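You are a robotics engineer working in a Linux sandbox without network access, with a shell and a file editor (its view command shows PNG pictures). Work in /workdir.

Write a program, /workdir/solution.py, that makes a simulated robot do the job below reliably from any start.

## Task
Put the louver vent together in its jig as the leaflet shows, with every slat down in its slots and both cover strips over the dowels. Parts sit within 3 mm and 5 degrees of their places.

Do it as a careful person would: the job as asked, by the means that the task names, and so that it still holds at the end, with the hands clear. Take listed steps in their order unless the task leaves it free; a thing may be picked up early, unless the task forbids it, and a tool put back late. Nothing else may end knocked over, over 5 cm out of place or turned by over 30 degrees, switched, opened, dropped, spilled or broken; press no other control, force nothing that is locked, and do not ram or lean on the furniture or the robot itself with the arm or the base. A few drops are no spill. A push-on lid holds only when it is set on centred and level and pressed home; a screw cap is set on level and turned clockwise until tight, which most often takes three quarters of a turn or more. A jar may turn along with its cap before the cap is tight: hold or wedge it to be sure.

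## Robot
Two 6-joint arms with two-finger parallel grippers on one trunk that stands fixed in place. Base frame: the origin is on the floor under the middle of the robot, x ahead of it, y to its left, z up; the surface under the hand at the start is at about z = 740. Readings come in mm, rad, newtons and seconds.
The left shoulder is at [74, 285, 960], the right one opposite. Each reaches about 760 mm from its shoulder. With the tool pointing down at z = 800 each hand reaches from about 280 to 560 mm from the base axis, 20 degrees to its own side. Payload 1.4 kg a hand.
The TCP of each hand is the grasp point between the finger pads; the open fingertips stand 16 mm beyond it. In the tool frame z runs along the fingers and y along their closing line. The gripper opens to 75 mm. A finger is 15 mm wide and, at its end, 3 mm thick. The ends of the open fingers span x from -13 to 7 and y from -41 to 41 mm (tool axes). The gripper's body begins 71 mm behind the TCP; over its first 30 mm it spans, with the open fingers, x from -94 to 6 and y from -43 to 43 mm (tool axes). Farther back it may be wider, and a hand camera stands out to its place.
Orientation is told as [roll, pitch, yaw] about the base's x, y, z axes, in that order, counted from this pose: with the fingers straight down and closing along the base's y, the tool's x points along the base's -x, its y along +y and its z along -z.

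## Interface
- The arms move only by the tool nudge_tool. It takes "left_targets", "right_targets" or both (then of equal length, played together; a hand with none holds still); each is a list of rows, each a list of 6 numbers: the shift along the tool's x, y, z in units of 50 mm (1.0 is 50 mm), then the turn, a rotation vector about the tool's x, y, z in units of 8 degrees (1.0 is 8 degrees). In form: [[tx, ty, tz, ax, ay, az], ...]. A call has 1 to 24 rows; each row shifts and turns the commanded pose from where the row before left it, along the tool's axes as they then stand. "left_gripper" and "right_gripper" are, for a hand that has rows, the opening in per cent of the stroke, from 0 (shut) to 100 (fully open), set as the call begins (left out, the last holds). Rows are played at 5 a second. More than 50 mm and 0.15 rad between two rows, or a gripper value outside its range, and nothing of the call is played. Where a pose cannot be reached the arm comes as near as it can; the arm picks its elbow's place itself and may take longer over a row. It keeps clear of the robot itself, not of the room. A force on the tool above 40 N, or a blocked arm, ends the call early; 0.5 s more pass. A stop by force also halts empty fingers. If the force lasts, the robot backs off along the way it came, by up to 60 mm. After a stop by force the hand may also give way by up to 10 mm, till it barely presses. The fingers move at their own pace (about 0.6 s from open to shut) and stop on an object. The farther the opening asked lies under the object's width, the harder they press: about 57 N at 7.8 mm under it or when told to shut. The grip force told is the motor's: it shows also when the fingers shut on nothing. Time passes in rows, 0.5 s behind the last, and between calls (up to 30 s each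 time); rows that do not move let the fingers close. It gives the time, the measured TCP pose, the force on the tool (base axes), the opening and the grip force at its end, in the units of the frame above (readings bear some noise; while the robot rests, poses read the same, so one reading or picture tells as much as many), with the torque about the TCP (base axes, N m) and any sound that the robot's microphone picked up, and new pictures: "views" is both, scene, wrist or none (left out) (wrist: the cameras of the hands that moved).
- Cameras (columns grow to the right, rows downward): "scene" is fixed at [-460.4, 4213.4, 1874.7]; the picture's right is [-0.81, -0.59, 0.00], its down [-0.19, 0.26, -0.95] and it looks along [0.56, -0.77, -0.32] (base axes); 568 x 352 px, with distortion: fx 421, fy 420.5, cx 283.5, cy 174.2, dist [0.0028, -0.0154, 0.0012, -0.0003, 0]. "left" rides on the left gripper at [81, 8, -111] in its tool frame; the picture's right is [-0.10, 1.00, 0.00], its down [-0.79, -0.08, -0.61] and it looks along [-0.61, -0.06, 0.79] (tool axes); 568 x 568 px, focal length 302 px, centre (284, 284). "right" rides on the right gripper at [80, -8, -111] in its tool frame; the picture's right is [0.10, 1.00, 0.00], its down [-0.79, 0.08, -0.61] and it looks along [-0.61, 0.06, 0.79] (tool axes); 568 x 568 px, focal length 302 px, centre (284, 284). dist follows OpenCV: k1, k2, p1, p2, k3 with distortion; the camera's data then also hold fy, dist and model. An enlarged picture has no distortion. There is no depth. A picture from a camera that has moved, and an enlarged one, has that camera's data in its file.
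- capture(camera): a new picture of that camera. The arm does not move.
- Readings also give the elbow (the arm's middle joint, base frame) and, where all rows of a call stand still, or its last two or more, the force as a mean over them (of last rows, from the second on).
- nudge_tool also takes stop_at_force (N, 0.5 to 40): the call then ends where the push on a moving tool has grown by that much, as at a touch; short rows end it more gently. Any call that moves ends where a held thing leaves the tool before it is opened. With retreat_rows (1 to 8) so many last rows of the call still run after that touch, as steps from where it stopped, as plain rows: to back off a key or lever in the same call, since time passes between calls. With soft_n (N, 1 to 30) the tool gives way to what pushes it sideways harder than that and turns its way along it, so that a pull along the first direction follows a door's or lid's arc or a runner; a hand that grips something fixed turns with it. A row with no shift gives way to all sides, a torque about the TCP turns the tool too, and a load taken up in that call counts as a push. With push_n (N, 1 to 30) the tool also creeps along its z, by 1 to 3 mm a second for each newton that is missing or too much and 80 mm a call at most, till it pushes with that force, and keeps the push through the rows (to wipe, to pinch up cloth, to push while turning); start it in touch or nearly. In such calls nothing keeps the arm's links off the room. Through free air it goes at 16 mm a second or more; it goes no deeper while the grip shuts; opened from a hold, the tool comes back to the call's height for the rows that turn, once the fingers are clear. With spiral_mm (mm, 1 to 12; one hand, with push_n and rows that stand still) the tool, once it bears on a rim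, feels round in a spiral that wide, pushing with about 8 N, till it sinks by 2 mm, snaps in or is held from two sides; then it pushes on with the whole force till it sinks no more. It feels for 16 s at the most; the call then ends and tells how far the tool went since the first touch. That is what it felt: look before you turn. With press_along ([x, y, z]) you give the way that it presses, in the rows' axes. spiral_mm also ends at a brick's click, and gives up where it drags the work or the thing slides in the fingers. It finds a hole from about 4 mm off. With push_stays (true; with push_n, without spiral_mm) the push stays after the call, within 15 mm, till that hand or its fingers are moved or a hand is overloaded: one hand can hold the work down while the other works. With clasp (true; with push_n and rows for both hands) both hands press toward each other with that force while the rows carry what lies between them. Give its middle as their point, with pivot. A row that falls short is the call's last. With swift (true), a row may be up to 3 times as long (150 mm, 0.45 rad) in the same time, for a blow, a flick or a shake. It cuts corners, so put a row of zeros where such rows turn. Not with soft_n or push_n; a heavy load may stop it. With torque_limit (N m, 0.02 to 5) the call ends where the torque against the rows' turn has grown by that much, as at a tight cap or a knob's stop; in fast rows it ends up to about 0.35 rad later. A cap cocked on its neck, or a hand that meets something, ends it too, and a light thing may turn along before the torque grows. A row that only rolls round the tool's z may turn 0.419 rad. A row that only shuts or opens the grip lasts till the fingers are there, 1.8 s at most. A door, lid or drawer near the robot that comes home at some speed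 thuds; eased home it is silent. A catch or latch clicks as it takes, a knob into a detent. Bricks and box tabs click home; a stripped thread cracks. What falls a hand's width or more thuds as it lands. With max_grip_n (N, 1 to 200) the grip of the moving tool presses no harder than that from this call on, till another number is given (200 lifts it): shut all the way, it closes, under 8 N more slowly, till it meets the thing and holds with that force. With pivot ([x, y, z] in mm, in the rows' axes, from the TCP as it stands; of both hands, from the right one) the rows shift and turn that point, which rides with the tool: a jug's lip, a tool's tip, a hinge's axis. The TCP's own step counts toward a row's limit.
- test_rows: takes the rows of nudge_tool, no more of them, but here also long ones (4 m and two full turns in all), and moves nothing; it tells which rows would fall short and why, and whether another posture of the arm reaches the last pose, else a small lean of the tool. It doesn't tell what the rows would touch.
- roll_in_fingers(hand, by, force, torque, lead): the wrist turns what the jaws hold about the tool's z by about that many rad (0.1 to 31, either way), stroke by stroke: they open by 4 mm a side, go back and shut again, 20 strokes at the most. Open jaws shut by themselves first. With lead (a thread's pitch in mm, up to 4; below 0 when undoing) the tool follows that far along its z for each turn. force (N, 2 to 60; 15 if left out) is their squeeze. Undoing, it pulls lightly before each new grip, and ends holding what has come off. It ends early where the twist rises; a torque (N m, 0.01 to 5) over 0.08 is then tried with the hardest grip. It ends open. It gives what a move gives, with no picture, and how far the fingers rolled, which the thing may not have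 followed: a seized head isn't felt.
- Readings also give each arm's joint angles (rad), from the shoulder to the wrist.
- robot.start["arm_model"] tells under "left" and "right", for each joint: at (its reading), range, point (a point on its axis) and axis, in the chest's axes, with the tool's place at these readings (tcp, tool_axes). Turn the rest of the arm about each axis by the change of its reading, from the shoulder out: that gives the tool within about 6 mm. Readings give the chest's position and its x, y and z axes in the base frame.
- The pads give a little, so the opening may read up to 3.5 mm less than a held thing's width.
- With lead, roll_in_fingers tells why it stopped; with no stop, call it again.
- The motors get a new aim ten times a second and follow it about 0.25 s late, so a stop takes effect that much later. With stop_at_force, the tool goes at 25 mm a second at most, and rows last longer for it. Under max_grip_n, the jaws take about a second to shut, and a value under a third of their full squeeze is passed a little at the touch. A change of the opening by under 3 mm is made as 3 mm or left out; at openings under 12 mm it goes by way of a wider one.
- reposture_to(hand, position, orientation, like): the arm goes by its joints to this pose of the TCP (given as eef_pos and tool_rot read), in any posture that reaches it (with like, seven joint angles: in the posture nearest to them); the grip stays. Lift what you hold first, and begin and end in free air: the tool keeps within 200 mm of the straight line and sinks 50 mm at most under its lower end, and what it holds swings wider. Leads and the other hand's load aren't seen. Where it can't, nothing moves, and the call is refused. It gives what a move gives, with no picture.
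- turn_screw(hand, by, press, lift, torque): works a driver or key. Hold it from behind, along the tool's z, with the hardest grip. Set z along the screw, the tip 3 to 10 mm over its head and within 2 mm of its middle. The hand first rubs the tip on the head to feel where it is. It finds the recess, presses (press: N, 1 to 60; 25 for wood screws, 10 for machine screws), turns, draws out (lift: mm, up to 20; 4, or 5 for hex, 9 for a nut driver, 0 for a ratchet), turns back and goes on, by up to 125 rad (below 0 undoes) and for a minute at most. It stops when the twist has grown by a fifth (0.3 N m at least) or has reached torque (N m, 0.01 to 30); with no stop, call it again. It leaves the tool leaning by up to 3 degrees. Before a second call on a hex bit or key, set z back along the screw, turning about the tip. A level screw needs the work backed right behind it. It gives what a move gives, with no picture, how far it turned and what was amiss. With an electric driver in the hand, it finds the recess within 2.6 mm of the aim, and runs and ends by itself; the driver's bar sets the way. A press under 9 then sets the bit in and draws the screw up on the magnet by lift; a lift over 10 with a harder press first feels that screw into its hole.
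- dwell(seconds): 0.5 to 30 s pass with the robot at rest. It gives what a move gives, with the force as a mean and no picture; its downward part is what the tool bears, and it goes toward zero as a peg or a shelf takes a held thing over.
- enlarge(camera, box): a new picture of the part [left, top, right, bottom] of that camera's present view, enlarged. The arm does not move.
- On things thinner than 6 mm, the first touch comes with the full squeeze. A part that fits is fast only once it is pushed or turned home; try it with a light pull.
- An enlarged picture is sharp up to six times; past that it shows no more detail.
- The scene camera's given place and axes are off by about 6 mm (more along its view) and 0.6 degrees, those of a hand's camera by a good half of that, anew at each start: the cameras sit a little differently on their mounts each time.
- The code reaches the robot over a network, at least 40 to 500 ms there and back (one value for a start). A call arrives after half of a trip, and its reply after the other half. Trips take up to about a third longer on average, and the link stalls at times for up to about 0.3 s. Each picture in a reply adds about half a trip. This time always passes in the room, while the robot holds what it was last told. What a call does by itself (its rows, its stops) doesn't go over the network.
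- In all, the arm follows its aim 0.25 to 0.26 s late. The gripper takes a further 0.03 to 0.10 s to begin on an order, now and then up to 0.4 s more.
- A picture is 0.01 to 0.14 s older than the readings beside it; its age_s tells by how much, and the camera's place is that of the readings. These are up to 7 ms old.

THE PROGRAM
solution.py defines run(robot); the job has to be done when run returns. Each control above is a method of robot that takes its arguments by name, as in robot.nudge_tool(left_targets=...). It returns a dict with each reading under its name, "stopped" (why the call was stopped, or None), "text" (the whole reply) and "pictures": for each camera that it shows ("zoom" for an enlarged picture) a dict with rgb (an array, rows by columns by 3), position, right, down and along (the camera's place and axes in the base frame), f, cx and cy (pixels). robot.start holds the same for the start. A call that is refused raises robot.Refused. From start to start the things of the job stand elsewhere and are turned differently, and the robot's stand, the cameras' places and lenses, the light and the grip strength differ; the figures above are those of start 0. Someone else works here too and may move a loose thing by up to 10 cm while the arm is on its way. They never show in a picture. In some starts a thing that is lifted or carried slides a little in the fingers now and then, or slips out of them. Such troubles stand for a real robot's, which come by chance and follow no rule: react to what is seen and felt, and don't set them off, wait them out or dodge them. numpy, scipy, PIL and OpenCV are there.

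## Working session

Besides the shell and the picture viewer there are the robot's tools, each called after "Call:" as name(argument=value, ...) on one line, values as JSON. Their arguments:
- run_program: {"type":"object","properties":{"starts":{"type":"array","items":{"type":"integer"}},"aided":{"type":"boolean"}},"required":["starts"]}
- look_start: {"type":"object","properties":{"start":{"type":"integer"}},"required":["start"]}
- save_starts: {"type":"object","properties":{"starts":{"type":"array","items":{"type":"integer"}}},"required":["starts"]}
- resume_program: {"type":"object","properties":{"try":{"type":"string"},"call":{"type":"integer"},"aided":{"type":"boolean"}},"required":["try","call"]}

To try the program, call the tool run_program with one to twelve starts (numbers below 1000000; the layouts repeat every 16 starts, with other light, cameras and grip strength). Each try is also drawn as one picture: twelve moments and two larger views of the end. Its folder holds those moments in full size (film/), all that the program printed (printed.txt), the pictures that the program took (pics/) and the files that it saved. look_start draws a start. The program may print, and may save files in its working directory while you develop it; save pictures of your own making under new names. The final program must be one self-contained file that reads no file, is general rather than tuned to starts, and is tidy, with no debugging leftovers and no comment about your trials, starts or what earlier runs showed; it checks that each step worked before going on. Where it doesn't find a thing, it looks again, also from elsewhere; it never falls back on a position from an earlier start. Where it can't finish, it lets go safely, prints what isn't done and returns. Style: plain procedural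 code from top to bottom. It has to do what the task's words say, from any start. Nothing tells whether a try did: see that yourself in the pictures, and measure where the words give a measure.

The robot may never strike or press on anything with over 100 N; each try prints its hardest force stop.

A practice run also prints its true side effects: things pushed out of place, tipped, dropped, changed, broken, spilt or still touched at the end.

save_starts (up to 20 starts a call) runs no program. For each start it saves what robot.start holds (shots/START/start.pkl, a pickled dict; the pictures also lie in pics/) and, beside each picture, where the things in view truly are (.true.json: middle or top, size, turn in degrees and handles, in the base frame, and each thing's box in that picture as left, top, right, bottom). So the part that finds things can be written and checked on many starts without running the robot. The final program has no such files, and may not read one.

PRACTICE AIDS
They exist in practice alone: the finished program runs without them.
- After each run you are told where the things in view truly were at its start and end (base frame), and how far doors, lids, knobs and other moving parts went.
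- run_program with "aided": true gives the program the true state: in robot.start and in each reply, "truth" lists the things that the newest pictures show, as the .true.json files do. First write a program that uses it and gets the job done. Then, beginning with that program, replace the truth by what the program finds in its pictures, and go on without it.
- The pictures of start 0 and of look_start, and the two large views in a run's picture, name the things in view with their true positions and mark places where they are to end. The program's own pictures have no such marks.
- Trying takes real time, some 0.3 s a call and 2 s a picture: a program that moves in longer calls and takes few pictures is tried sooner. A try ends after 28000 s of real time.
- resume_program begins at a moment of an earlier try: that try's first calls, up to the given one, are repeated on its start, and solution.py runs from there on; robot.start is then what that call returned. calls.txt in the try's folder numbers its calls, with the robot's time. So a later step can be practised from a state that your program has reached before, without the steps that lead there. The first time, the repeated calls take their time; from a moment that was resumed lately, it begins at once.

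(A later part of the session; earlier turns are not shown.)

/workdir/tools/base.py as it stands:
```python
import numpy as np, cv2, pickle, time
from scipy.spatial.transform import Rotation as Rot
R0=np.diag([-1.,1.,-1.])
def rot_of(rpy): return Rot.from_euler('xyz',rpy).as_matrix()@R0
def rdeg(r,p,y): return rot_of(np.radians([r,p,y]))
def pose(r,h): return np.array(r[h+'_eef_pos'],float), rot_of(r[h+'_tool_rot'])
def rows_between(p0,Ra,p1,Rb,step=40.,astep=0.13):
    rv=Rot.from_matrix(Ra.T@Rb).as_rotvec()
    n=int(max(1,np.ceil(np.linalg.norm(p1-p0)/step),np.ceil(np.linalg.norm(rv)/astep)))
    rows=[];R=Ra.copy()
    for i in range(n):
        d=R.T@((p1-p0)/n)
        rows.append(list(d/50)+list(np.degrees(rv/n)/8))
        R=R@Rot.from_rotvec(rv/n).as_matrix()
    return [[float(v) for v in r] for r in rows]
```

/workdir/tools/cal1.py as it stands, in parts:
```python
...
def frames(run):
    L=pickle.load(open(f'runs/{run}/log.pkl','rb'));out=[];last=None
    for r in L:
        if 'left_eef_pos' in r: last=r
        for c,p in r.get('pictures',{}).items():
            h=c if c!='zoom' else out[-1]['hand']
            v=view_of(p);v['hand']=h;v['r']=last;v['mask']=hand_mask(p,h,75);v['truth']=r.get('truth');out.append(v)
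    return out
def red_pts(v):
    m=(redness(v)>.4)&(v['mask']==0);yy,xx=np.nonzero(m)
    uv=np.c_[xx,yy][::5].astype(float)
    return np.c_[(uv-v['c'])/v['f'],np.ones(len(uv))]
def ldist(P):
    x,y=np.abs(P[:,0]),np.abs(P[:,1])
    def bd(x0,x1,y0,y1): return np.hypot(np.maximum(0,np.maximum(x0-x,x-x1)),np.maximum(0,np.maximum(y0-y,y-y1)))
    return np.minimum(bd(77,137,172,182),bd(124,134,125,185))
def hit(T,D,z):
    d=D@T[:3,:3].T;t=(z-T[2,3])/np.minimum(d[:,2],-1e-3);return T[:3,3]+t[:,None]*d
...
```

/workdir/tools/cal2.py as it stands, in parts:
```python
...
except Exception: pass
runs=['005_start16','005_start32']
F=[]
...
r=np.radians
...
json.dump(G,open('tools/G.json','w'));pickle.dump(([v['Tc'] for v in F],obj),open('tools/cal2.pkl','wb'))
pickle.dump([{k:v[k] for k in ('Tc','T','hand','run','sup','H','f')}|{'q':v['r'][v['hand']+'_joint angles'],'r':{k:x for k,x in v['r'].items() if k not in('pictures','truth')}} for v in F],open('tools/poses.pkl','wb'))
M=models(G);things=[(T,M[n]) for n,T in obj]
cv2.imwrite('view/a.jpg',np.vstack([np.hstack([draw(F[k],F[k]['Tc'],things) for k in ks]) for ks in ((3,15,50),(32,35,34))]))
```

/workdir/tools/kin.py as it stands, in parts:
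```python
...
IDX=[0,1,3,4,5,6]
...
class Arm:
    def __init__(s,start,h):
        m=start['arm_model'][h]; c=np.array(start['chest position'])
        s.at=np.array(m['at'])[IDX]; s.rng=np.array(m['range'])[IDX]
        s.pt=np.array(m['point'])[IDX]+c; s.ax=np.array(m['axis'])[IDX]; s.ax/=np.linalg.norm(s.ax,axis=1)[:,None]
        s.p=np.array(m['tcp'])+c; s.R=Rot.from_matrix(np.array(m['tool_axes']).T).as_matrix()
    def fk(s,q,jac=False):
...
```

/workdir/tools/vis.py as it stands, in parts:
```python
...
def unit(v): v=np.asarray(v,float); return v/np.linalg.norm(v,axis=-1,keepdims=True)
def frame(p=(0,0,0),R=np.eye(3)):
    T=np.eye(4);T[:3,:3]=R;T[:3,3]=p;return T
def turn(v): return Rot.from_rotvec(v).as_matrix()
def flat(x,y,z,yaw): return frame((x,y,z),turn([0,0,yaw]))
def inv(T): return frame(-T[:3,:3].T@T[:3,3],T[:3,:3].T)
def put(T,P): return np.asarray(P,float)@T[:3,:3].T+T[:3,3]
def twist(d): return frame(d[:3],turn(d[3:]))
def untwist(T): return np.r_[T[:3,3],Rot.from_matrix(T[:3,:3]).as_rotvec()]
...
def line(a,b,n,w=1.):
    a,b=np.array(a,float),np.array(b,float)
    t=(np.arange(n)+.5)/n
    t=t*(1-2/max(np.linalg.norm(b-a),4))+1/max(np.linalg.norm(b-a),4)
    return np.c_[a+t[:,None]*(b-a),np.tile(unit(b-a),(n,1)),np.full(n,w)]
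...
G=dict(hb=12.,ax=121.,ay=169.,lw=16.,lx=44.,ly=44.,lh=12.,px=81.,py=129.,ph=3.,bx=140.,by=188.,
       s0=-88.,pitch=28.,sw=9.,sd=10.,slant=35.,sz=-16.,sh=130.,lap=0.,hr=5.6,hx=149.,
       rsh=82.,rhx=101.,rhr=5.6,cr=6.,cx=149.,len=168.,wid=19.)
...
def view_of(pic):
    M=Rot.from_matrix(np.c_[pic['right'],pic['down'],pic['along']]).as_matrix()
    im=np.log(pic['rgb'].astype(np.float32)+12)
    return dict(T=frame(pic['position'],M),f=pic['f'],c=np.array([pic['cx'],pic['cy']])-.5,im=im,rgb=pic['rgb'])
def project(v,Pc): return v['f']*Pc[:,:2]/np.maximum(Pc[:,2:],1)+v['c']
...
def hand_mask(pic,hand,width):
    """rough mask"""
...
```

```bash
cd /workdir; cat > tools/cal3.py <<'EOF'
import sys; sys.path.insert(0,'tools')
from vis import *
from kin import Arm,IDX,pose
np.set_printoptions(precision=2,suppress=True,linewidth=170)
st=pickle.load(open('shots/0/start.pkl','rb'))
P=pickle.load(open('tools/poses.pkl','rb'))
def basis(arm,q,C):
    """columns: camera twist (camera axes) per joint turn; gravity torques"""
    p,R,J,Pj=arm.fk(q,True);A=J[3:].T
    B=np.vstack([C[:3,:3].T@np.cross(A,C[:3,3]-Pj).T,C[:3,:3].T@A.T])
    coms=[(1,(Pj[1]+Pj[2])/2,1.3),(2,(Pj[2]+Pj[3])/2,1.0),(3,(Pj[3]+Pj[5])/2,.45),(4,Pj[5],.4),(5,p+R@[-25,0,-85],.75)]
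    tau=np.zeros(6)
    for l,c,m in coms:
        for j in range(l+1): tau[j]+=A[j]@np.cross(c-Pj[j],[0,0,-9.81*m])/1000
    return B,tau
runs=sorted({p['run'] for p in P})
def feats(arm,p,kind):
    q=np.array(p['q'])[IDX];B,tau=basis(arm,q,p['T']);p['tau']=tau;p['B']=B
    X=[B]+[np.eye(6)*(p['run']==r) for r in runs];s=[np.full(6,.04)]+[np.array([3,3,3,.008,.008,.008])]*len(runs)
    if 'g' in kind: X.append(B*tau);s.append(np.array([.01,.01,.01,.03,.03,.03]))
    if 's' in kind: X.append(B*np.tanh(tau/.05));s.append(np.full(6,.01))
    if 'k' in kind: X.append(B*(q-arm.at));s.append(np.full(6,.02))
    if 'b' in kind:
        C=p['T'];X.append(np.r_[np.c_[C[:3,:3].T,C[:3,:3].T@np.cross(np.eye(3),C[:3,3]-arm.pt[0]).T],np.c_[np.zeros((3,3)),C[:3,:3].T]]);s.append(np.array([3,3,3,.01,.01,.01]))
    if 'n' in kind: X+=[B*np.sin(q),B*np.cos(q)];s+=[np.full(6,.02)]*2
    return np.hstack(X),np.concatenate(s)
if __name__=='__main__':
  for h in ('left','right'):
    arm=Arm(st,h)
    for kind in sys.argv[1].split(','):
        good=[p for p in P if p['hand']==h and p['sup']>.68]
        X=[];Y=[]
        for p in good: x,s=feats(arm,p,kind);X.append(x);Y.append(untwist(inv(p['T'])@p['Tc']))
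        w=np.tile([1,1,1,250,250,250],len(good));X=np.vstack(X)*s*w[:,None];Y=np.concatenate(Y)*w
        z=np.linalg.solve(X.T@X+np.eye(len(s)),X.T@Y);r=((Y-X@z)/w).reshape(-1,6);th=z*s
        print(h,kind,len(good),'res',r[:,:3].std(0),np.degrees(r[:,3:].std(0)),'off',np.degrees(th[:6]),'rest',np.degrees(th[6+6*len(runs):]))
    print('mount',th[6:9],np.degrees(th[9:12]),th[12:15],np.degrees(th[15:18]))
    for p in P:
        if p['hand']==h and p['sup']<=.68: p['Tc']=p['T']@twist(feats(arm,p,kind)[0]@th)
  if len(sys.argv)>2:
    T,obj=pickle.load(open('tools/cal2.pkl','rb'));pickle.dump(([p['Tc'] for p in P],obj),open('tools/cal2.pkl','wb'))
EOF
export OMP_NUM_THREADS=1 OPENBLAS_NUM_THREADS=1; python3 tools/cal3.py ,s,k,b,gs,gk,gb,g w; python3 - <<'EOF'
import json;G=json.load(open('tools/G.json'));G.update(sw=9,hr=5.8,rhr=5.8,cr=6,s0=-90,pitch=29,sz=-16);json.dump(G,open('tools/G.json','w'))
EOF
python3 tools/cal2.py Rbbcc; python3 tools/cal3.py ,s,k,b,gs,gk,gb,g w
```

```text
left  29 res [2.34 3.57 2.34] [0.49 0.37 0.3 ] off [-1.98  0.16  0.91 -0.02 -2.6   1.7 ] rest []
left s 29 res [2.38 3.53 2.28] [0.37 0.37 0.3 ] off [-2.    0.12  0.69  0.1  -2.66  1.64] rest [ 0.    0.01  0.04  0.32 -0.21  0.14]
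left k 29 res [2.33 3.5  2.32] [0.44 0.36 0.29] off [-2.01  0.14  1.19 -0.56 -2.61  1.65] rest [ 0.01 -0.46 -0.47 -0.7   0.85 -0.03]
left b 29 res [1.76 2.48 1.99] [0.28 0.22 0.24] off [-0.73  0.74  0.76  0.28 -3.11  3.04] rest [ 299.49  562.14 -101.95    0.14   -1.25    0.05]
left gs 29 res [2.36 3.56 2.26] [0.37 0.33 0.29] off [-1.99  0.16  1.09  0.17 -2.67  1.64] rest [ 0.   -0.   -0.08 -0.5  -1.64  1.31  0.    0.01  0.07  0.54  0.15  0.13]
left gk 29 res [2.38 3.47 2.28] [0.44 0.34 0.29] off [-1.98  1.4   1.2  -0.28 -2.64  1.66] rest [ 0.   -0.17 -0.01  0.85  1.32  0.9   0.11  0.8  -0.46  0.2   1.73 -0.01]
left gb 29 res [1.76 2.42 1.97] [0.25 0.23 0.23] off [-0.75  1.24  0.96  0.24 -3.19  3.  ] rest [  0.    -0.02  -0.06   0.34   0.6    0.01 293.82 562.87 -65.21   0.01  -1.56   0.05]
left g 29 res [2.33 3.54 2.27] [0.46 0.35 0.31] off [-1.99  0.18  1.01  0.02 -2.57  1.68] rest [ 0.   -0.   -0.04  0.39 -1.06  1.47]
mount [-0.4   0.02 -4.04] [-0.14  0.29 -0.1 ] [ 4.24 -2.55 -7.44] [-0.13  0.06 -0.14]
right  30 res [1.82 1.59 0.96] [0.14 0.13 0.18] off [-1.31  1.23 -1.12  1.98 -1.3  -1.22] rest []
right s 30 res [1.8  1.59 0.97] [0.13 0.13 0.17] off [-1.3   1.16 -1.04  1.42 -1.31 -1.22] rest [ 0.    0.07 -0.07  0.55 -0.02 -0.04]
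right k 30 res [1.29 1.46 0.83] [0.16 0.11 0.2 ] off [-1.09  1.17 -1.18  2.51 -1.3  -1.24] rest [-0.44  0.76  1.19  0.68  0.04  0.02]
right b 30 res [0.81 0.88 0.67] [0.1  0.12 0.14] off [-0.81  0.26  0.86  0.88 -1.75 -0.68] rest [394.71   6.11 130.05  -0.55  -0.29  -0.05]
right gs 30 res [1.63 1.49 0.8 ] [0.15 0.16 0.19] off [-1.27  1.17 -3.81  1.55 -1.32 -1.21] rest [ 0.    0.    0.53  0.42 -0.38  0.7   0.    0.07 -0.24  0.3   0.08 -0.12]
right gk 30 res [1.13 1.32 0.71] [0.15 0.11 0.19] off [-1.01 -1.28 -5.04  2.66 -1.29 -1.24] rest [ 0.    0.31  0.71 -0.74 -0.99 -0.75 -0.52 -0.84  1.37  0.2  -0.72  0.01]
right gb 30 res [0.71 0.84 0.64] [0.1  0.12 0.13] off [-0.83 -0.83 -0.39  1.1  -1.76 -0.7 ] rest [  0.     0.06   0.22   0.25  -0.26   0.15 401.21  37.33  12.62  -0.75  -0.09  -0.05]
right g 30 res [1.64 1.49 0.8 ] [0.16 0.16 0.2 ] off [-1.28  1.24 -3.99  1.85 -1.32 -1.21] rest [ 0.    0.    0.52  0.45 -0.1  -0.48]
mount [ 0.28  3.58 -2.67] [ 0.2  -0.01 -0.4 ] [ 1.28  1.36 -0.91] [ 0.17 -0.32 -0.06]
b 0.8 0.722; b 0.805 0.663; c 0.74 0.522; c 0.743 0.502; {'hb': 12.44, 'ax': 120.94, 'ay': 169.32, 'lw': 17.0, 'lx': 50.94, 'ly': 50.39, 'lh': 12.9, 'px': 81.16, 'py': 129.09, 'ph': 2.84, 'bx': 141.91, 'by': 190.2, 's0': -92.29, 'pitch': 29.72, 'sw': 6.08, 'sd': 9.46, 'slant': 37.3, 'sz': -16.98, 'sh': 130.14, 'lap': 0.02, 'hr': 4.66, 'hx': 149.13, 'rsh': 81.66, 'rhx': 101.21, 'rhr': 4.76, 'cr': 5.2, 'cx': 148.97, 'len': 168.0, 'wid': 19.0}
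[0.79 0.79 0.78 0.79 0.79 0.82 0.8  0.81 0.8  0.77 0.81 0.82 0.81 0.81
 0.8  0.78 0.78 0.82 0.8  0.83 0.8  0.81 0.76 0.78 0.8  0.82 0.81 0.82
 0.79 0.78 0.81 0.82 0.77 0.59 0.3  0.47 0.41 0.79 0.55 0.58 0.55 0.53
 0.54 0.79 0.78 0.75 0.75 0.77 0.76 0.78 0.77 0.77 0.77 0.79 0.79 0.73
 0.74 0.78 0.79 0.78 0.79 0.77 0.76 0.77 0.79 0.74 0.73 0.75 0.75 0.76
 0.75 0.76 0.76 0.76 0.75 0.76 0.76 0.71 0.78 0.79 0.78 0.74 0.8  0.8
 0.79 0.79 0.78 0.75 0.72 0.8  0.79 0.81 0.79 0.78 0.74 0.76 0.78 0.8
 0.78 0.8  0.75 0.76 0.77 0.78 0.77 0.56 0.34 0.52 0.49 0.75 0.48 0.51
 0.53 0.53 0.5  0.79 0.78 0.74 0.77 0.77 0.75 0.78 0.78 0.78 0.77 0.78
 0.79 0.76 0.77 0.77 0.79 0.78 0.8  0.78 0.76 0.78 0.79 0.76 0.72 0.76
 0.76 0.76 0.76 0.74]
left  68 res [1.89 2.7  1.43] [0.37 0.3  0.21] off [-1.81 -0.01  0.89  0.12 -2.49  1.82] rest []
left s 68 res [1.86 2.68 1.34] [0.33 0.3  0.19] off [-1.81 -0.    0.76  0.19 -2.5   1.81] rest [ 0.   -0.    0.05  0.18 -0.15  0.04]
left k 68 res [1.92 2.65 1.38] [0.31 0.26 0.2 ] off [-1.89  0.1   1.1  -0.3  -2.51  1.78] rest [-0.21 -0.4  -0.43 -0.52  0.63 -0.04]
left b 68 res [0.72 1.03 1.01] [0.13 0.13 0.13] off [-0.79  0.83  1.06  0.09 -3.19  2.93] rest [308.22 433.94   6.28   0.25  -1.38   0.05]
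left gs 68 res [1.88 2.7  1.29] [0.3  0.25 0.18] off [-1.81 -0.07  0.9   0.28 -2.5   1.82] rest [ 0.    0.01 -0.04  0.01 -2.02  2.33  0.   -0.    0.06  0.19  0.3  -0.07]
left gk 68 res [1.89 2.66 1.18] [0.3  0.26 0.2 ] off [-1.89  1.26  2.19 -0.08 -2.52  1.76] rest [ 0.   -0.15 -0.21  1.4   1.04 -1.39 -0.21  0.63 -0.41  0.8   1.37 -0.05]
left gb 68 res [0.69 1.02 0.87] [0.09 0.1  0.11] off [-0.78  0.65  0.83  0.38 -3.18  2.93] rest [  0.     0.04   0.01   0.5    0.78  -0.35 338.31 419.04 -71.96   0.06  -1.74   0.05]
left g 68 res [1.91 2.69 1.33] [0.32 0.27 0.19] off [-1.81 -0.14  0.87  0.21 -2.49  1.81] rest [ 0.    0.02 -0.02  0.45 -0.86  0.8 ]
mount [-0.6   0.26 -3.26] [-0.05  0.33 -0.07] [ 3.94 -2.72 -6.  ] [-0.09  0.13 -0.12]
right  58 res [1.71 1.5  0.81] [0.13 0.25 0.14] off [-1.26  1.13 -0.89  1.89 -1.28 -1.18] rest []
right s 58 res [1.67 1.47 0.88] [0.13 0.21 0.14] off [-1.27  1.02 -0.77  1.79 -1.31 -1.21] rest [ 0.    0.06 -0.05  0.04  0.14 -0.17]
right k 58 res [1.22 1.51 0.77] [0.12 0.21 0.17] off [-0.97  1.2  -0.93  2.22 -1.32 -1.19] rest [-0.6   0.41  0.79  0.38 -0.34  0.08]
right b 58 res [0.67 0.64 0.54] [0.09 0.1  0.1 ] off [-0.72  0.27  0.86  0.85 -1.82 -0.55] rest [387.11 -46.69 126.    -0.66  -0.39  -0.04]
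right gs 58 res [1.59 1.43 0.88] [0.14 0.22 0.14] off [-1.26  1.43 -0.83  1.82 -1.27 -1.2 ] rest [ 0.   -0.03  0.    0.06 -0.75  0.03  0.    0.09 -0.05 -0.    0.29 -0.17]
right gk 58 res [1.17 1.54 0.76] [0.13 0.19 0.15] off [-0.91  1.29 -1.07  2.24 -1.29 -1.22] rest [ 0.   -0.01  0.03  0.18 -1.16 -2.25 -0.71  0.48  0.86  0.59 -1.12  0.04]
right gb 58 res [0.66 0.57 0.52] [0.06 0.08 0.09] off [-0.74  0.1   1.18  1.1  -1.92 -0.53] rest [  0.     0.03  -0.08   0.27   0.48   0.59 425.91 -11.43   0.56  -0.37  -0.76  -0.05]
right g 58 res [1.63 1.43 0.89] [0.13 0.24 0.15] off [-1.26  1.56 -0.97  1.82 -1.32 -1.2 ] rest [ 0.   -0.04  0.02  0.03  0.36 -2.03]
mount [ 1.05  4.99 -2.99] [ 0.22  0.11 -0.37] [ 2.21  2.48 -1.14] [ 0.21 -0.21 -0.02]
```

```bash
cd /workdir; export OMP_NUM_THREADS=1 OPENBLAS_NUM_THREADS=1; python3 tools/cal3.py gb w >/dev/null; python3 - <<'EOF'
import json;G=json.load(open('tools/G.json'));G.update(sw=9,hr=5.8,rhr=5.8,cr=6,s0=-93,pitch=30,sz=-16,sd=10);json.dump(G,open('tools/G.json','w'))
EOF
python3 tools/cal2.py Rbbccdd | head -5; cat > /tmp/t.py <<'EOF'
import sys,json; sys.path.insert(0,'tools')
from cal1 import *
Tcs,obj=pickle.load(open('tools/cal2.pkl','rb'));F=frames('005_start16')
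def rect(k,T,o,u,w,W,H,s=6):
    v=F[k];a,b=np.meshgrid(np.arange(0,W,1/s),np.arange(0,H,1/s))
    P=np.array(o)+a[...,None]*np.array(u)+b[...,None]*np.array(w)
    uv=project(v,put(inv(Tcs[k])@T,P.reshape(-1,3))).reshape(a.shape+(2,)).astype(np.float32)
    im=cv2.remap(v['rgb'][...,::-1].copy(),uv[...,0],uv[...,1],cv2.INTER_CUBIC)
    for x in np.arange(np.ceil(o[0]/10)*10,o[0]+W,10):
        X=int((x-o[0])*s);cv2.line(im,(X,0),(X,8),(0,255,0));cv2.putText(im,str(int(x)),(X-12,20),0,.35,(0,255,0))
    for y in range(0,int(H),5): cv2.line(im,(0,y*s),(12,y*s),(0,255,0))
    return im
A,B=obj[1][1],obj[2][1]
o=[rect(k,T,(-175,25,19),(1,0,0),(0,-1,0),320,25) for k,T in ((33,A),)]
o+=[rect(k,B,(-175,0,19),(1,0,0),(0,-1,0),320,25) for k in (34,35,36)]
o+=[rect(k,A,(-175,19,25),(1,0,0),(0,0,-1),320,50) for k in (32,36,34)]
cv2.imwrite('view/a.jpg',np.vstack(o))
EOF
python3 /tmp/t.py
```

```text
b 0.831 0.654; b 0.834 0.622; c 0.776 0.493; c 0.78 0.469; d 0.72 0.39; d 0.724 0.382; {'hb': 12.61, 'ax': 120.75, 'ay': 169.21, 'lw': 17.08, 'lx': 51.6, 'ly': 50.38, 'lh': 12.79, 'px': 81.05, 'py': 129.03, 'ph': 2.89, 'bx': 141.73, 'by': 190.1, 's0': -92.29, 'pitch': 30.54, 'sw': 9.18, 'sd': 10.07, 'slant': 40.09, 'sz': -13.66, 'sh': 129.94, 'lap': -0.06, 'hr': 4.91, 'hx': 149.02, 'rsh': 81.67, 'rhx': 101.14, 'rhr': 4.9, 'cr': 5.1, 'cx': 148.95, 'len': 168.0, 'wid': 19.0}
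[0.76 0.74 0.72 0.74 0.72 0.77 0.73 0.77 0.77 0.75 0.77 0.79 0.76 0.77
 0.75 0.72 0.73 0.78 0.77 0.8  0.77 0.77 0.68 0.72 0.75 0.78 0.76 0.79
 0.75 0.73 0.76 0.78 0.8  0.76 0.73 0.64 0.75 0.7  0.75 0.77 0.77 0.78
 0.78 0.73 0.71 0.68 0.7  0.73 0.72 0.72 0.71 0.69 0.68 0.71 0.71 0.65
```

View /workdir/view/a.jpg

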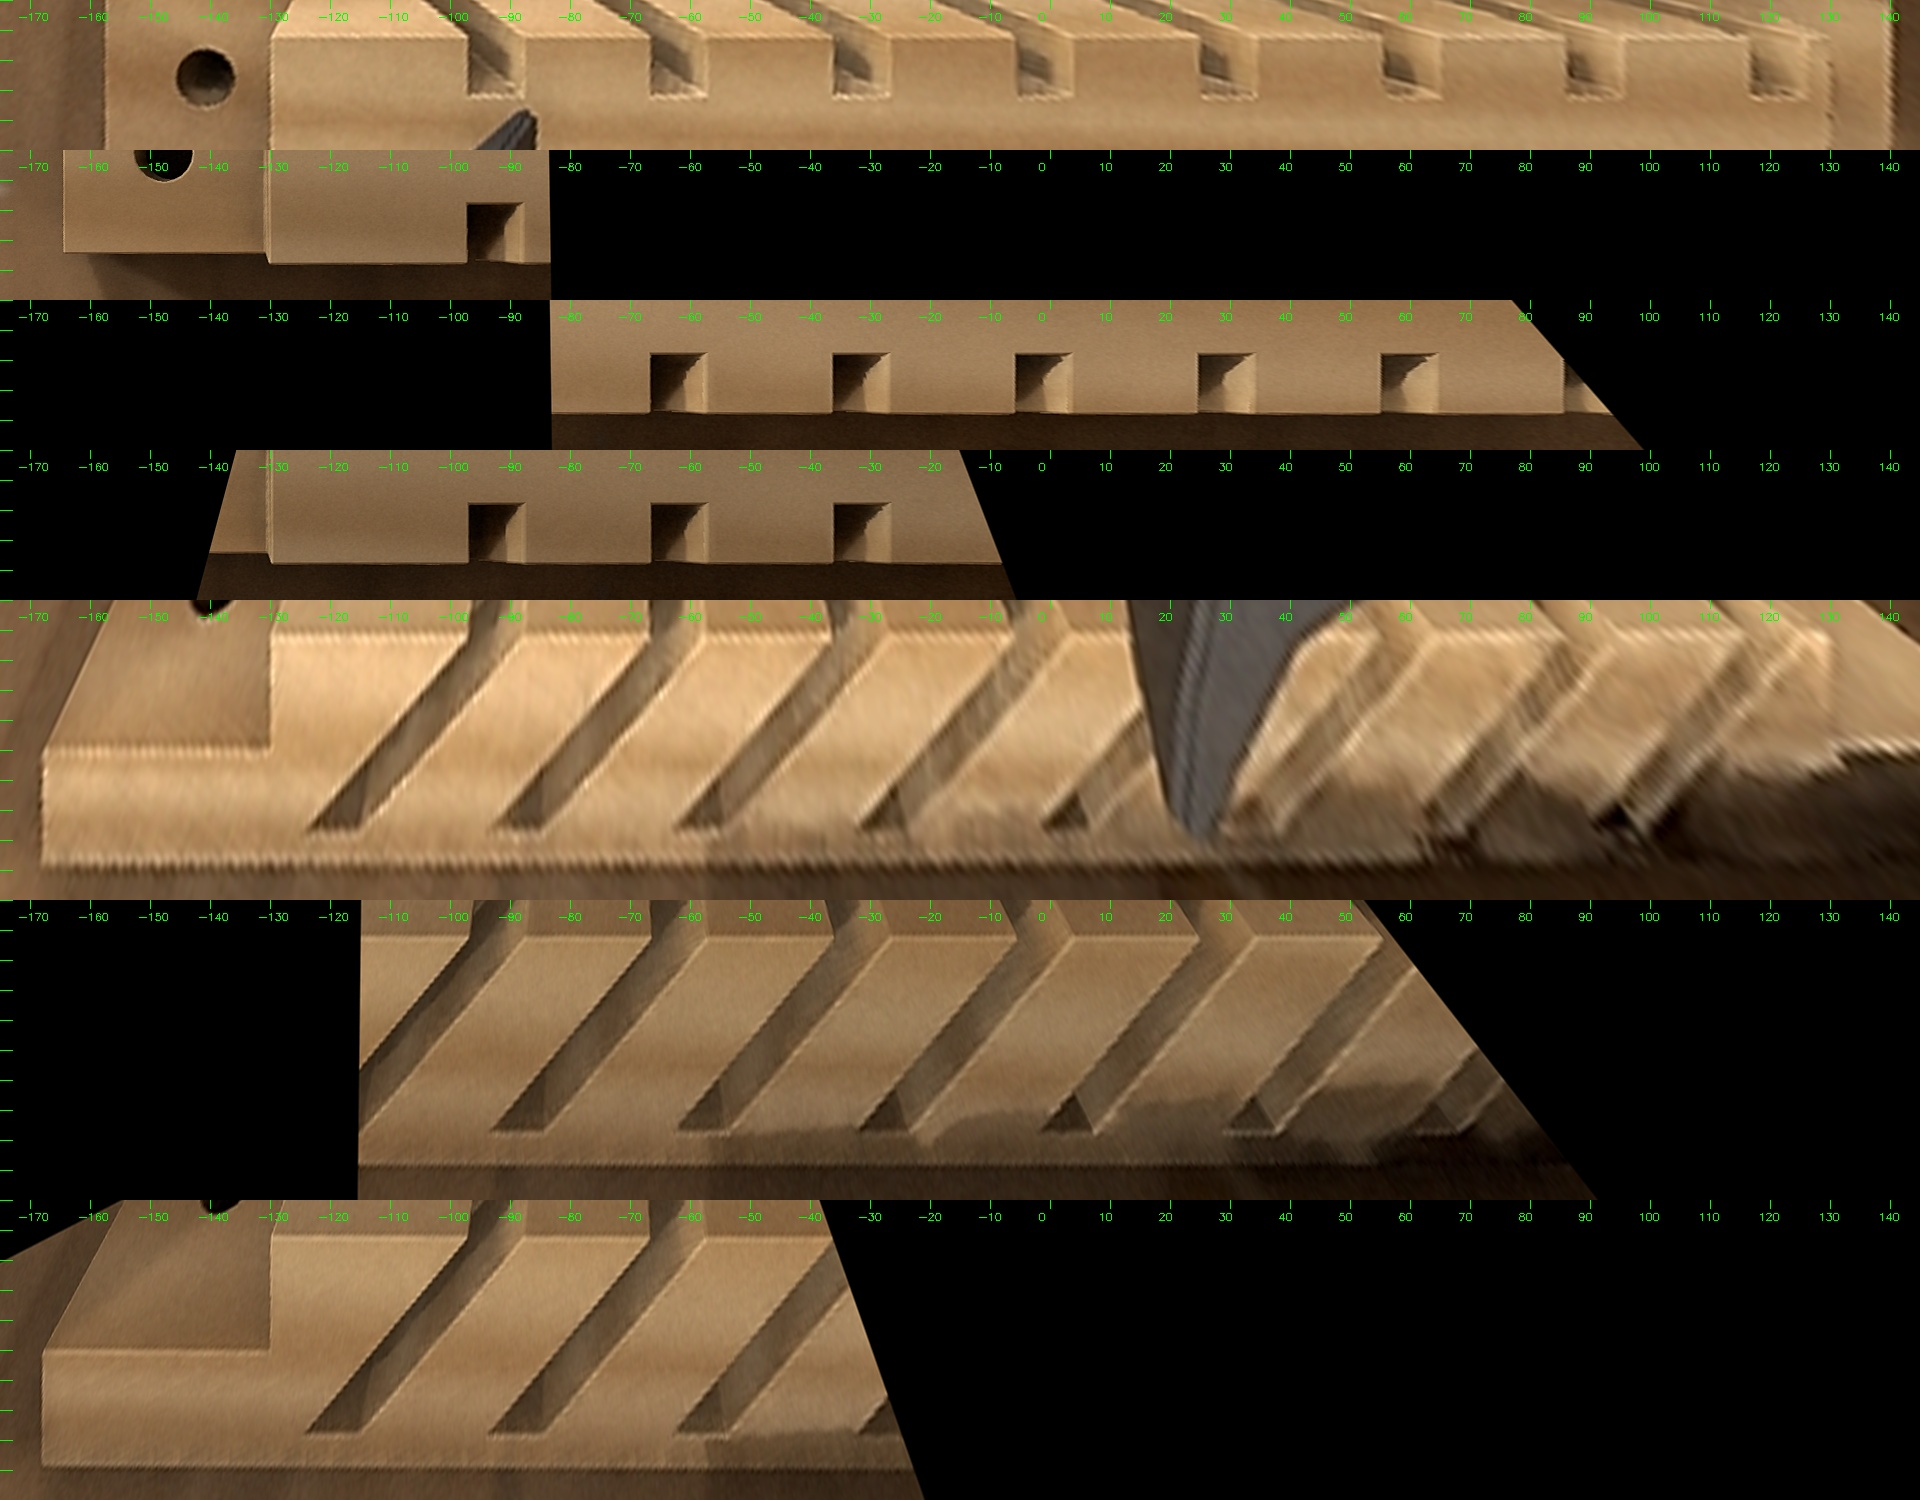

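```bash
cd /workdir
cat > /tmp/t.py <<'EOF'
import sys,json; sys.path.insert(0,'tools')
from cal1 import *
out=[]
for s in range(16):
    st=pickle.load(open(f'shots/{s}/start.pkl','rb'));F=[]
    for h in('left','right'):
        p=st['pictures'][h];v=view_of(p);v['mask']=hand_mask(p,h,75);D=red_pts(v);P=hit(v['T'],D,762)
        v['D']=D[(P[:,0]<680)&(P[:,1]>-200)&(P[:,1]<400)];F.append(v)
    def res(x):
        J=inv(flat(x[0],x[1],0,x[2]))
        return np.concatenate([np.minimum(ldist(put(J,hit(v['T']@twist(np.r_[0,0,0,x[3+3*i:6+3*i]]),v['D'],762))),100) for i,v in enumerate(F)]+[x[3:]*200])
    best=None
    for x0 in (340,420,500):
        x=np.r_[x0,80,0,np.zeros(6)]
        for sc in (20,5): r=least_squares(res,x,loss='cauchy',f_scale=sc,x_scale=[1,1]+[.003]*7,max_nfev=25);x=r.x
        if best is None or r.cost<best.cost: best=r
    x=best.x;out.append(x[:3]);print(s,np.round(x[:2]),np.degrees(x[2]).round(1),np.degrees(x[3:]).round(1),int(best.cost))
pickle.dump(out,open('tools/jigs.pkl','wb'))
EOF
python3 /tmp/t.py
```

```text
0 [460. 128.] 1.7 [ 1.6  2.7 -5.4 -1.1  2.1 -1.3] 8016
1 [372.  69.] -0.5 [-3.8 -2.3 -2.  -1.7  1.  -5.6] 14186
2 [455.  76.] 1.7 [ 1.5  3.9  1.4 -0.7  0.2  0.7] 7582
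3 [520.  62.] 0.3 [-1.7 -3.9 -1.5 -1.1 -0.8  1. ] 7905
4 [511. 129.] 0.8 [-2.7  2.  -1.9 -2.8  4.  -3.4] 9028
5 [441.  86.] 4.8 [ 2.8  3.7 -1.8 -1.3  4.3 -2.7] 8903
6 [466. 126.] 1.0 [-1.9  0.1  0.7 -3.   4.2 -3.2] 10213
7 [371. 116.] 6.3 [-2.3  2.7 -6.  -5.9 -1.6 -4.2] 17762
8 [368.   3.] -19.7 [-1.5 -9.7 16.9 11.7 -4.6  7.7] 13204
9 [401. -46.] -8.5 [  0.9  -7.8  10.6   9.5 -11.1   7.4] 11678
10 [506. 120.] 1.0 [-0.6  2.3 -0.9 -2.  -1.6  0.5] 6810
11 [417.  66.] 1.7 [-0.6  0.7  2.1 -5.4  0.6 -1.9] 9998
12 [360. 110.] 5.6 [-0.3  3.5 -7.7 -2.9 -1.9 -4.3] 18985
13 [506. 127.] 2.5 [-0.2  1.4  0.1 -0.8  1.  -3.2] 6462
14 [359.  74.] 3.2 [-0.3  2.5 -2.5 -3.   3.7 -5.5] 14314
15 [360. 127.] 0.2 [0.  2.4 0.6 1.3 1.1 0.2] 16125
```

```bash
cd /workdir; cat > tools/aik.py <<'EOF'
import sys; sys.path.insert(0,'tools')
from vis import *
from kin import Arm,IDX,pose,rdeg
def arm_of(start,hand):
    m=start['arm_model'][hand]
    pt=np.array(m['point'])[IDX]+start['chest position'];ax=unit(np.array(m['axis'])[IDX])
    T=frame(np.array(m['tcp'])+start['chest position'],Rot.from_matrix(np.array(m['tool_axes']).T).as_matrix())
    wrist=pt[5]+ax[5]*((pt[4]-pt[5])@ax[5])
    a=dict(base=pt[0,:2],shoulder=np.array([np.linalg.norm(pt[1,:2]-pt[0,:2]),pt[1,2]]),links=np.linalg.norm(np.diff(np.vstack([pt[1:4],wrist]),axis=0),axis=1),
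           wrist=put(inv(T),wrist),zero=np.zeros(6),sign=np.ones(6),rng=np.array(m['range'])[IDX])
    side=np.cross([0,0,1],unit(np.r_[pt[1,:2]-pt[0,:2],0]));link=unit(wrist-pt[3])
    a['sign']=np.sign([ax[0,2],ax[1]@side,ax[2]@side,ax[3]@side,ax[4]@np.cross(link,side),ax[5]@T[:3,2]])
    a['zero']=np.array(m['at'])[IDX]-joints(a,T[None])[0][0]
    return a
def joints(a,T):
    W=T[:,:3,3]+T[:,:3,:3]@a['wrist'];d=W[:,:2]-a['base'];az=np.arctan2(d[:,1],d[:,0])
    u=np.c_[np.cos(az),np.sin(az),0*az];n=np.cross([0,0,1],u);z=T[:,:3,2]
    lean=np.arcsin(np.clip((z*n).sum(1),-1,1));dip=np.arctan2(-z[:,2],(z*u).sum(1))
    l1,l2,l3=a['links']
    r=np.hypot(*d.T)-a['shoulder'][0]-l3*np.cos(dip);h=W[:,2]-a['shoulder'][1]+l3*np.sin(dip)
    D=np.hypot(r,h);bend=np.arccos(np.clip((D*D-l1*l1-l2*l2)/(2*l1*l2),-1,1))
    upper=-np.arctan2(h,r)-np.arctan2(l2*np.sin(bend),l1+l2*np.cos(bend))
    m=n-z*np.sin(lean)[:,None];roll=np.arctan2(-(T[:,:3,0]*-m).sum(1),(T[:,:3,1]*m).sum(1))*-1
    q=np.c_[az,upper,bend,dip-upper-bend,lean,roll]*a['sign']+a['zero']
    return q,l1+l2-D
if __name__=='__main__':
    st=pickle.load(open('shots/0/start.pkl','rb'))
    for h in ('left','right'):
        a=arm_of(st,h);A=Arm(st,h);print(a)
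        q=A.at+np.random.uniform(-.5,.5,(3,6));T=np.array([frame(*A.fk(x)) for x in q]);print(np.round(joints(a,T)[0]-q,3))
EOF
python3 tools/aik.py; python3 -c "
import pickle
L=pickle.load(open('runs/004_start0/log.pkl','rb'));print(L[-3]['right_joint angles'],L[-3]['text'][:300])
L=pickle.load(open('runs/003_start0/log.pkl','rb'));print(L[-3]['text'])"
```

```text
{'base': array([ 60.1, 300. ]), 'shoulder': array([ 20.01724257, 959.9       ]), 'links': array([263.97047183, 252.2379234 ,  74.08238049]), 'wrist': array([-4.39785194e+01, -8.28914908e-02, -1.66291687e+02]), 'zero': array([-1.92289036e-06,  1.57057452e+00,  2.40719242e-01, -2.40521485e-01,
        1.57072297e+00,  1.61557313e+00]), 'sign': array([-1.,  1.,  1.,  1.,  1., -1.]), 'rng': array([[-2.58309,  3.01942],
       [-1.53589,  2.05949],
       [ 0.03491,  3.05433],
       [-1.53589,  1.53589],
       [ 0.03491,  3.10669],
       [-2.05949,  2.05949]])}
[[-0.    -0.    -0.     0.     0.    -0.054]
 [-0.     0.    -0.     0.    -0.     0.02 ]
 [-0.    -0.    -0.     0.     0.    -0.54 ]]
{'base': array([  60.1, -300. ]), 'shoulder': array([ 19.98824655, 959.9       ]), 'links': array([264.0391827 , 252.29112152,  74.02801691]), 'wrist': array([-4.40139665e+01, -7.00008299e-02, -1.66303285e+02]), 'zero': array([ 1.20517626e-04,  1.57103524e+00,  2.39764224e-01, -2.40037235e-01,
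        1.57072887e+00,  5.22391241e-01]), 'sign': array([ 1.,  1.,  1.,  1., -1.,  1.]), 'rng': array([[-2.58309,  3.01942],
       [-1.53589,  2.05949],
       [ 0.03491,  3.05433],
       [-1.53589,  1.53589],
       [ 0.03491,  3.10669],
       [-2.05949,  2.05949]])}
[[ 0.    -0.     0.    -0.     0.     0.488]
 [-0.     0.     0.     0.     0.     0.939]
 [-0.    -0.    -0.     0.     0.     0.2  ]]
[0.15, 1.316, 0.0, 0.25, 1.318, 1.611, 0.145] time_s: 51.5
left_eef_pos: [452.1, 519.7, 832.5]
left_tool_rot: [0.005, -0.012, -0.007]
left_wrist_force: [0.4, -0.8, 0.1]
left_ft_torque: [0.0, -0.03, -0.04]
left_width: 75.1
left_grip_force: 0.0
left_joint angles: [-0.468, 0.956, 0.0, 1.009, 1.162, 1.569, -0.475]
left_elbow: [271.0, 405.9, 1112.1]
time_s: 20.7
left_eef_pos: [384.8, 399.9, 847.5]
left_tool_rot: [0.003, 0.002, 1.571]
left_wrist_force: [0.1, 0.6, 0.7]
left_ft_torque: [-0.03, 0.03, 0.03]
left_width: 75.1
left_grip_force: 0.1
left_joint angles: [-0.417, 0.431, 0.0, 1.841, 0.874, 1.571, 1.152]
left_elbow: [179.1, 352.9, 1200.0]
right_eef_pos: [514.9, -214.8, 909.7]
right_tool_rot: [0.012, -0.059, -0.002]
right_wrist_force: [-4.4, -0.8, -1.9]
right_ft_torque: [0.04, -0.11, -0.01]
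right_width: 75.1
right_grip_force: 0.1
right_joint angles: [0.169, 1.025, 0.0, 0.567, 1.491, 1.569, 0.169]
right_elbow: [302.0, -259.1, 1097.1]
right hand out of reach, approached as far as the arm can: row 1 (row 1: joint 4 at its end (1 is at the shoulder); short by 32.0 mm and 0.0 rad)
right joints allow a turn about the tool's z of: [1.92, -2.269]
chest position: [0.1, -0.0, 959.9]
chest axes: [[1.0, 0.0, 0.0], [0.0, 1.0, 0.0], [0.0, 0.0, 1.0]]
```

```bash
cd /workdir; sed -i 's/roll=np.arctan2(-(T\[:,:3,0\]\*-m).sum(1),(T\[:,:3,1\]\*m).sum(1))\*-1/roll=np.arctan2((T[:,:3,0]*m).sum(1),(T[:,:3,1]*m).sum(1))/' tools/aik.py; python3 tools/aik.py | grep -A2 '^\[\['; cat > /tmp/t.py <<'EOF'
import sys; sys.path.insert(0,'tools')
from aik import *
st=pickle.load(open('shots/0/start.pkl','rb'));A={h:arm_of(st,h) for h in('left','right')}
def marg(h,Ts):
    q,sl=joints(A[h],np.array(Ts));m=np.minimum(q-A[h]['rng'][:,0],A[h]['rng'][:,1]-q).min(1)
    return np.where(m>.08,sl,-99)
def Rax(a,d): return turn(np.eye(3)[a]*np.radians(d))
for J in ((460,128),(511,129),(520,62)):
  print('jig',J)
  for h in A:
    for yaw in (-90,90):
      for off in (0,40):
        o=off if h=='left' else -off
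        print(' far stile',h,yaw,o,np.round(marg(h,[frame((J[0]+101,J[1]+o,775),Rax(0,t)@rdeg(0,0,yaw)) for t in range(-75,76,15)])).astype(int))
  for name,c in (('Lrail',(0,149)),('Rrail',(0,-149))):
    for h in A: print(' ',name,h,np.round(marg(h,[frame((J[0],J[1]+c[1],775),rdeg(0,-t,0)) for t in range(0,76,15)])).astype(int))
  for name,c in (('dowel FL',(101,149)),('dowel NL',(-101,149)),('dowel FR',(101,-149))):
    for h in A:
        p=np.array([J[0]+c[0],J[1]+c[1],812]);az=np.degrees(np.arctan2(*(p[:2]-A[h]['base'])[::-1]))
        print(' ',name,h,np.round(marg(h,[frame(p,rdeg(0,-t,az)) for t in range(0,91,15)])).astype(int))
  print('  slat0',np.round(marg('right',[frame((J[0],J[1]+92,790),Rax(0,40)@rdeg(0,-t,0)) for t in range(0,61,15)])).astype(int),'slat7',np.round(marg('right',[frame((J[0],J[1]-121,790),Rax(0,40)@rdeg(0,-t,0)) for t in range(0,61,15)])).astype(int))
EOF
python3 /tmp/t.py
```

```text
[[ 0.  0.  0. -0.  0.  0.]
 [-0. -0. -0.  0. -0. -0.]
 [-0.  0. -0.  0.  0. -0.]]
--
[[-0. -0.  0. -0. -0.  0.]
 [-0.  0. -0.  0.  0.  0.]
 [ 0.  0.  0. -0. -0.  0.]]
jig (460, 128)
 far stile left -90 0 [ 47  45  39  27  10 -12 -99 -99 -99 -99 -99]
 far stile left -90 40 [ 25  38  39  32  20   2 -99 -99 -99 -99 -99]
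 far stile left 90 0 [ 23  32  38  37  30  16 -99 -99 -99 -99 -99]
 far stile left 90 40 [  0  21  32  36  33  24   9 -99 -99 -99 -99]
 far stile right -90 0 [-99 -99 -99 -99 -99 -99 -99 -99 -99 -99 -99]
 far stile right -90 -40 [-99 -99 -99 -99 -99 -99 -99 -99 -99 -99 -99]
 far stile right 90 0 [ -99  -99  -99  -99  -99 -154 -112  -72  -34   -1   24]
 far stile right 90 -40 [ -99  -99  -99  -99  -99 -128  -88  -50  -15   16   40]
  Lrail left [ 88 151 214 274 320 -99]
  Lrail right [-194 -157 -122  -89  -60  -34]
  Rrail left [-15  35  84 129 167 189]
  Rrail right [  9  61 113 160 199 221]
  dowel FL left [-99  45 109 170 221 252 -99]
  dowel FL right [-277 -214 -151  -91  -42   -9    2]
  dowel NL left [180 239 302 366 -99 -99 -99]
  dowel NL right [ -99 -101  -38   22   72  105  113]
  dowel FR left [-99 -47  17  77 127 159 166]
  dowel FR right [-99 -26  38  98 149 181 -99]
  slat0 [-34  12  47  69  78] slat7 [ 73 132 183 220 240]
jig (511, 129)
 far stile left -90 0 [ -6  -7 -12 -23 -39 -59 -99 -99 -99 -99 -99]
 far stile left -90 40 [-26 -14 -13 -19 -30 -45 -99 -99 -99 -99 -99]
 far stile left 90 0 [-28 -19 -14 -14 -21 -33 -99 -99 -99 -99 -99]
 far stile left 90 40 [-48 -29 -19 -15 -17 -25 -99 -99 -99 -99 -99]
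 far stile right -90 0 [-99 -99 -99 -99 -99 -99 -99 -99 -99 -99 -99]
 far stile right -90 -40 [-99 -99 -99 -99 -99 -99 -99 -99 -99 -99 -99]
 far stile right 90 0 [ -99  -99  -99  -99  -99 -193 -153 -115  -79  -48  -22]
 far stile right 90 -40 [ -99  -99  -99  -99  -99 -167 -130  -95  -62  -32   -7]
  Lrail left [ 38 100 164 223 269 -99]
  Lrail right [-227 -187 -149 -113  -81  -55]
  Rrail left [-56  -4  47  95 135 158]
  Rrail right [-35  19  72 122 163 186]
  dowel FL left [-99  -5  59 119 170 202 -99]
  dowel FL right [-312 -249 -186 -126  -77  -44  -32]
  dowel NL left [130 191 254 317 371 -99 -99]
  dowel NL right [ -99 -127  -63   -3   47   79   88]
  dowel FR left [-99 -90 -26  34  84 117 125]
  dowel FR right [-99 -71  -7  53 103 136 143]
  slat0 [-74 -26  12  37  49] slat7 [ 24  85 137 176 199]
jig (520, 62)
 far stile left -90 0 [  5 -12 -27 -46 -68 -94 -99 -99 -99 -99 -99]
 far stile left -90 40 [ -5 -13 -23 -37 -55 -77 -99 -99 -99 -99 -99]
 far stile left 90 0 [-99 -18 -21 -28 -41 -60 -99 -99 -99 -99 -99]
 far stile left 90 40 [-24 -22 -21 -24 -33 -48 -99 -99 -99 -99 -99]
 far stile right -90 0 [-99 -99 -99 -99 -99 -99 -99 -99 -99 -99 -99]
 far stile right -90 -40 [-99 -99 -99 -99 -99 -99 -99 -45 -99 -99 -99]
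 far stile right 90 0 [ -99  -99  -99  -99  -99 -158 -123  -90  -60  -32   -7]
 far stile right 90 -40 [ -99  -99  -99  -99  -99 -136 -103  -73  -46  -22    2]
  Lrail left [ 21  83 146 204 249 271]
  Lrail right [-184 -140  -99  -60  -25    0]
  Rrail left [-102  -53   -5   40   78  102]
  Rrail right [-14  44 101 154 197 220]
  dowel FL left [-99 -21  43 104 154 186 -99]
  dowel FL right [-272 -209 -146  -86  -36   -3    7]
  dowel NL left [112 173 236 299 352 -99 -99]
  dowel NL right [-99 -76 -13  48  98 130 138]
  dowel FR left [ -99 -133  -69   -9   41   73   83]
  dowel FR right [-99 -52  12  72 122 155 161]
  slat0 [-44   8  50  80  95] slat7 [ 30  94 152 197 225]
```

```bash
cd /workdir
cat tools/base.py > solution.py; cat >> solution.py <<'EOF'
import os
LOG=[]
def run(robot):
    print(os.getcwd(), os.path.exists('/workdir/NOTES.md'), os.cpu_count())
    st={'r':robot.start}
    def go(h,p,R,views='wrist',**k):
        p=np.array(p,float)
        rows=rows_between(*pose(st['r'],h),p,R,48,0.145)+[[0.]*6]*2
        while rows:
            r=robot.nudge_tool(**{h+'_targets':rows[:24]},**({'views':views} if len(rows)<=24 and views else {}),**k)
            rows=rows[24:]
        st['r']=r;LOG.append(r)
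        return r
    def zoom(h,box): LOG.append(robot.enlarge(camera=h,box=box))
    def Rx(d): return Rot.from_euler('x',d,degrees=True).as_matrix()
    go('right',[400,-100,900],rdeg(0,0,0),None)
    go('left',[400,180,1050],Rx(-62)@rdeg(0,0,-90))
    go('right',[400,-100,900],rdeg(0,0,90),None);LOG.append(robot.capture(camera='left'))
    go('right',[400,-100,900],rdeg(0,0,-70),None,right_gripper=0);LOG.append(robot.capture(camera='left'))
    go('left',[400,300,900],rdeg(0,0,0),None)
    go('left',[365,420,815],rdeg(0,20,0),left_gripper=100)
    go('left',[390,503,800],rdeg(0,20,0));zoom('left',[190,0,380,190]);zoom('left',[190,100,380,290])
    go('left',[430,445,820],rdeg(0,20,0));zoom('left',[190,0,380,190]);zoom('left',[190,100,380,290])
    go('right',[380,-360,850],rdeg(0,0,0),right_gripper=100);zoom('right',[190,60,380,250])
    go('right',[340,-350,850],rdeg(0,-35,-20));zoom('right',[190,60,380,250])
    go('right',[440,-330,850],rdeg(0,0,90))
    go('right',[400,-290,850],Rx(30)@rdeg(0,0,90))
    go('right',[330,-190,880],rdeg(0,0,0))
    # friction and stiffness
    go('left',[420,130,800],rdeg(0,0,0),None,left_gripper=0)
    def step(rows,**k):
        r=robot.nudge_tool(left_targets=[[float(x) for x in w] for w in rows],**k);st['r']=r;return r
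    for ax in range(3):
        p0=np.array(st['r']['left_eef_pos']);o=[]
        for s in [1]*7+[-1]*14+[1]*7:
            w=np.zeros(6);w[ax]=s/50;r=step([w]);o.append(round((np.array(r['left_eef_pos'])-p0)[ax],1))
        print('axis',ax,[float(x) for x in o])
    rng=np.random.default_rng(0)
    for amp in (0,6,12):
        es=[]
        for k in range(5):
            d=rng.normal(size=3);d*=15/np.linalg.norm(d)
            step([np.r_[d/50,0,0,0]]);rows=[np.r_[-d/50,0,0,0]];last=np.zeros(3)
            if amp:
                for j in range(13):
                    a=amp*(1-j/12);o=a*np.array([[1,1,1],[-1,-1,1],[1,-1,-1],[-1,1,-1]][j%4])*.7;rows.append(np.r_[(o-last)/50,0,0,0]);last=o
            r=step(rows);es.append(r['left_eef_pos']+list(np.degrees(r['left_tool_rot'])))
        print('dither',amp,np.std(es,0).round(2))
    r=step([[0,0,.1,0,0,0]]*4)
    for k in range(14):
        r=step([[0,0,.08,0,0,0],[0]*6,[0]*6]);print(r['left_eef_pos'],r['left_tool_rot'],r.get('left_mean force'),r['stopped'])
    for k in range(6):
        r=step([[0,.06,0,0,0,0],[0]*6,[0]*6]);print(r['left_eef_pos'],r['left_tool_rot'],r.get('left_mean force'),r['stopped'])
    step([[0,0,-1,0,0,0]]*2)
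    pickle.dump(LOG,open('log.pkl','wb'))
EOF
```

```text
(no output)
```

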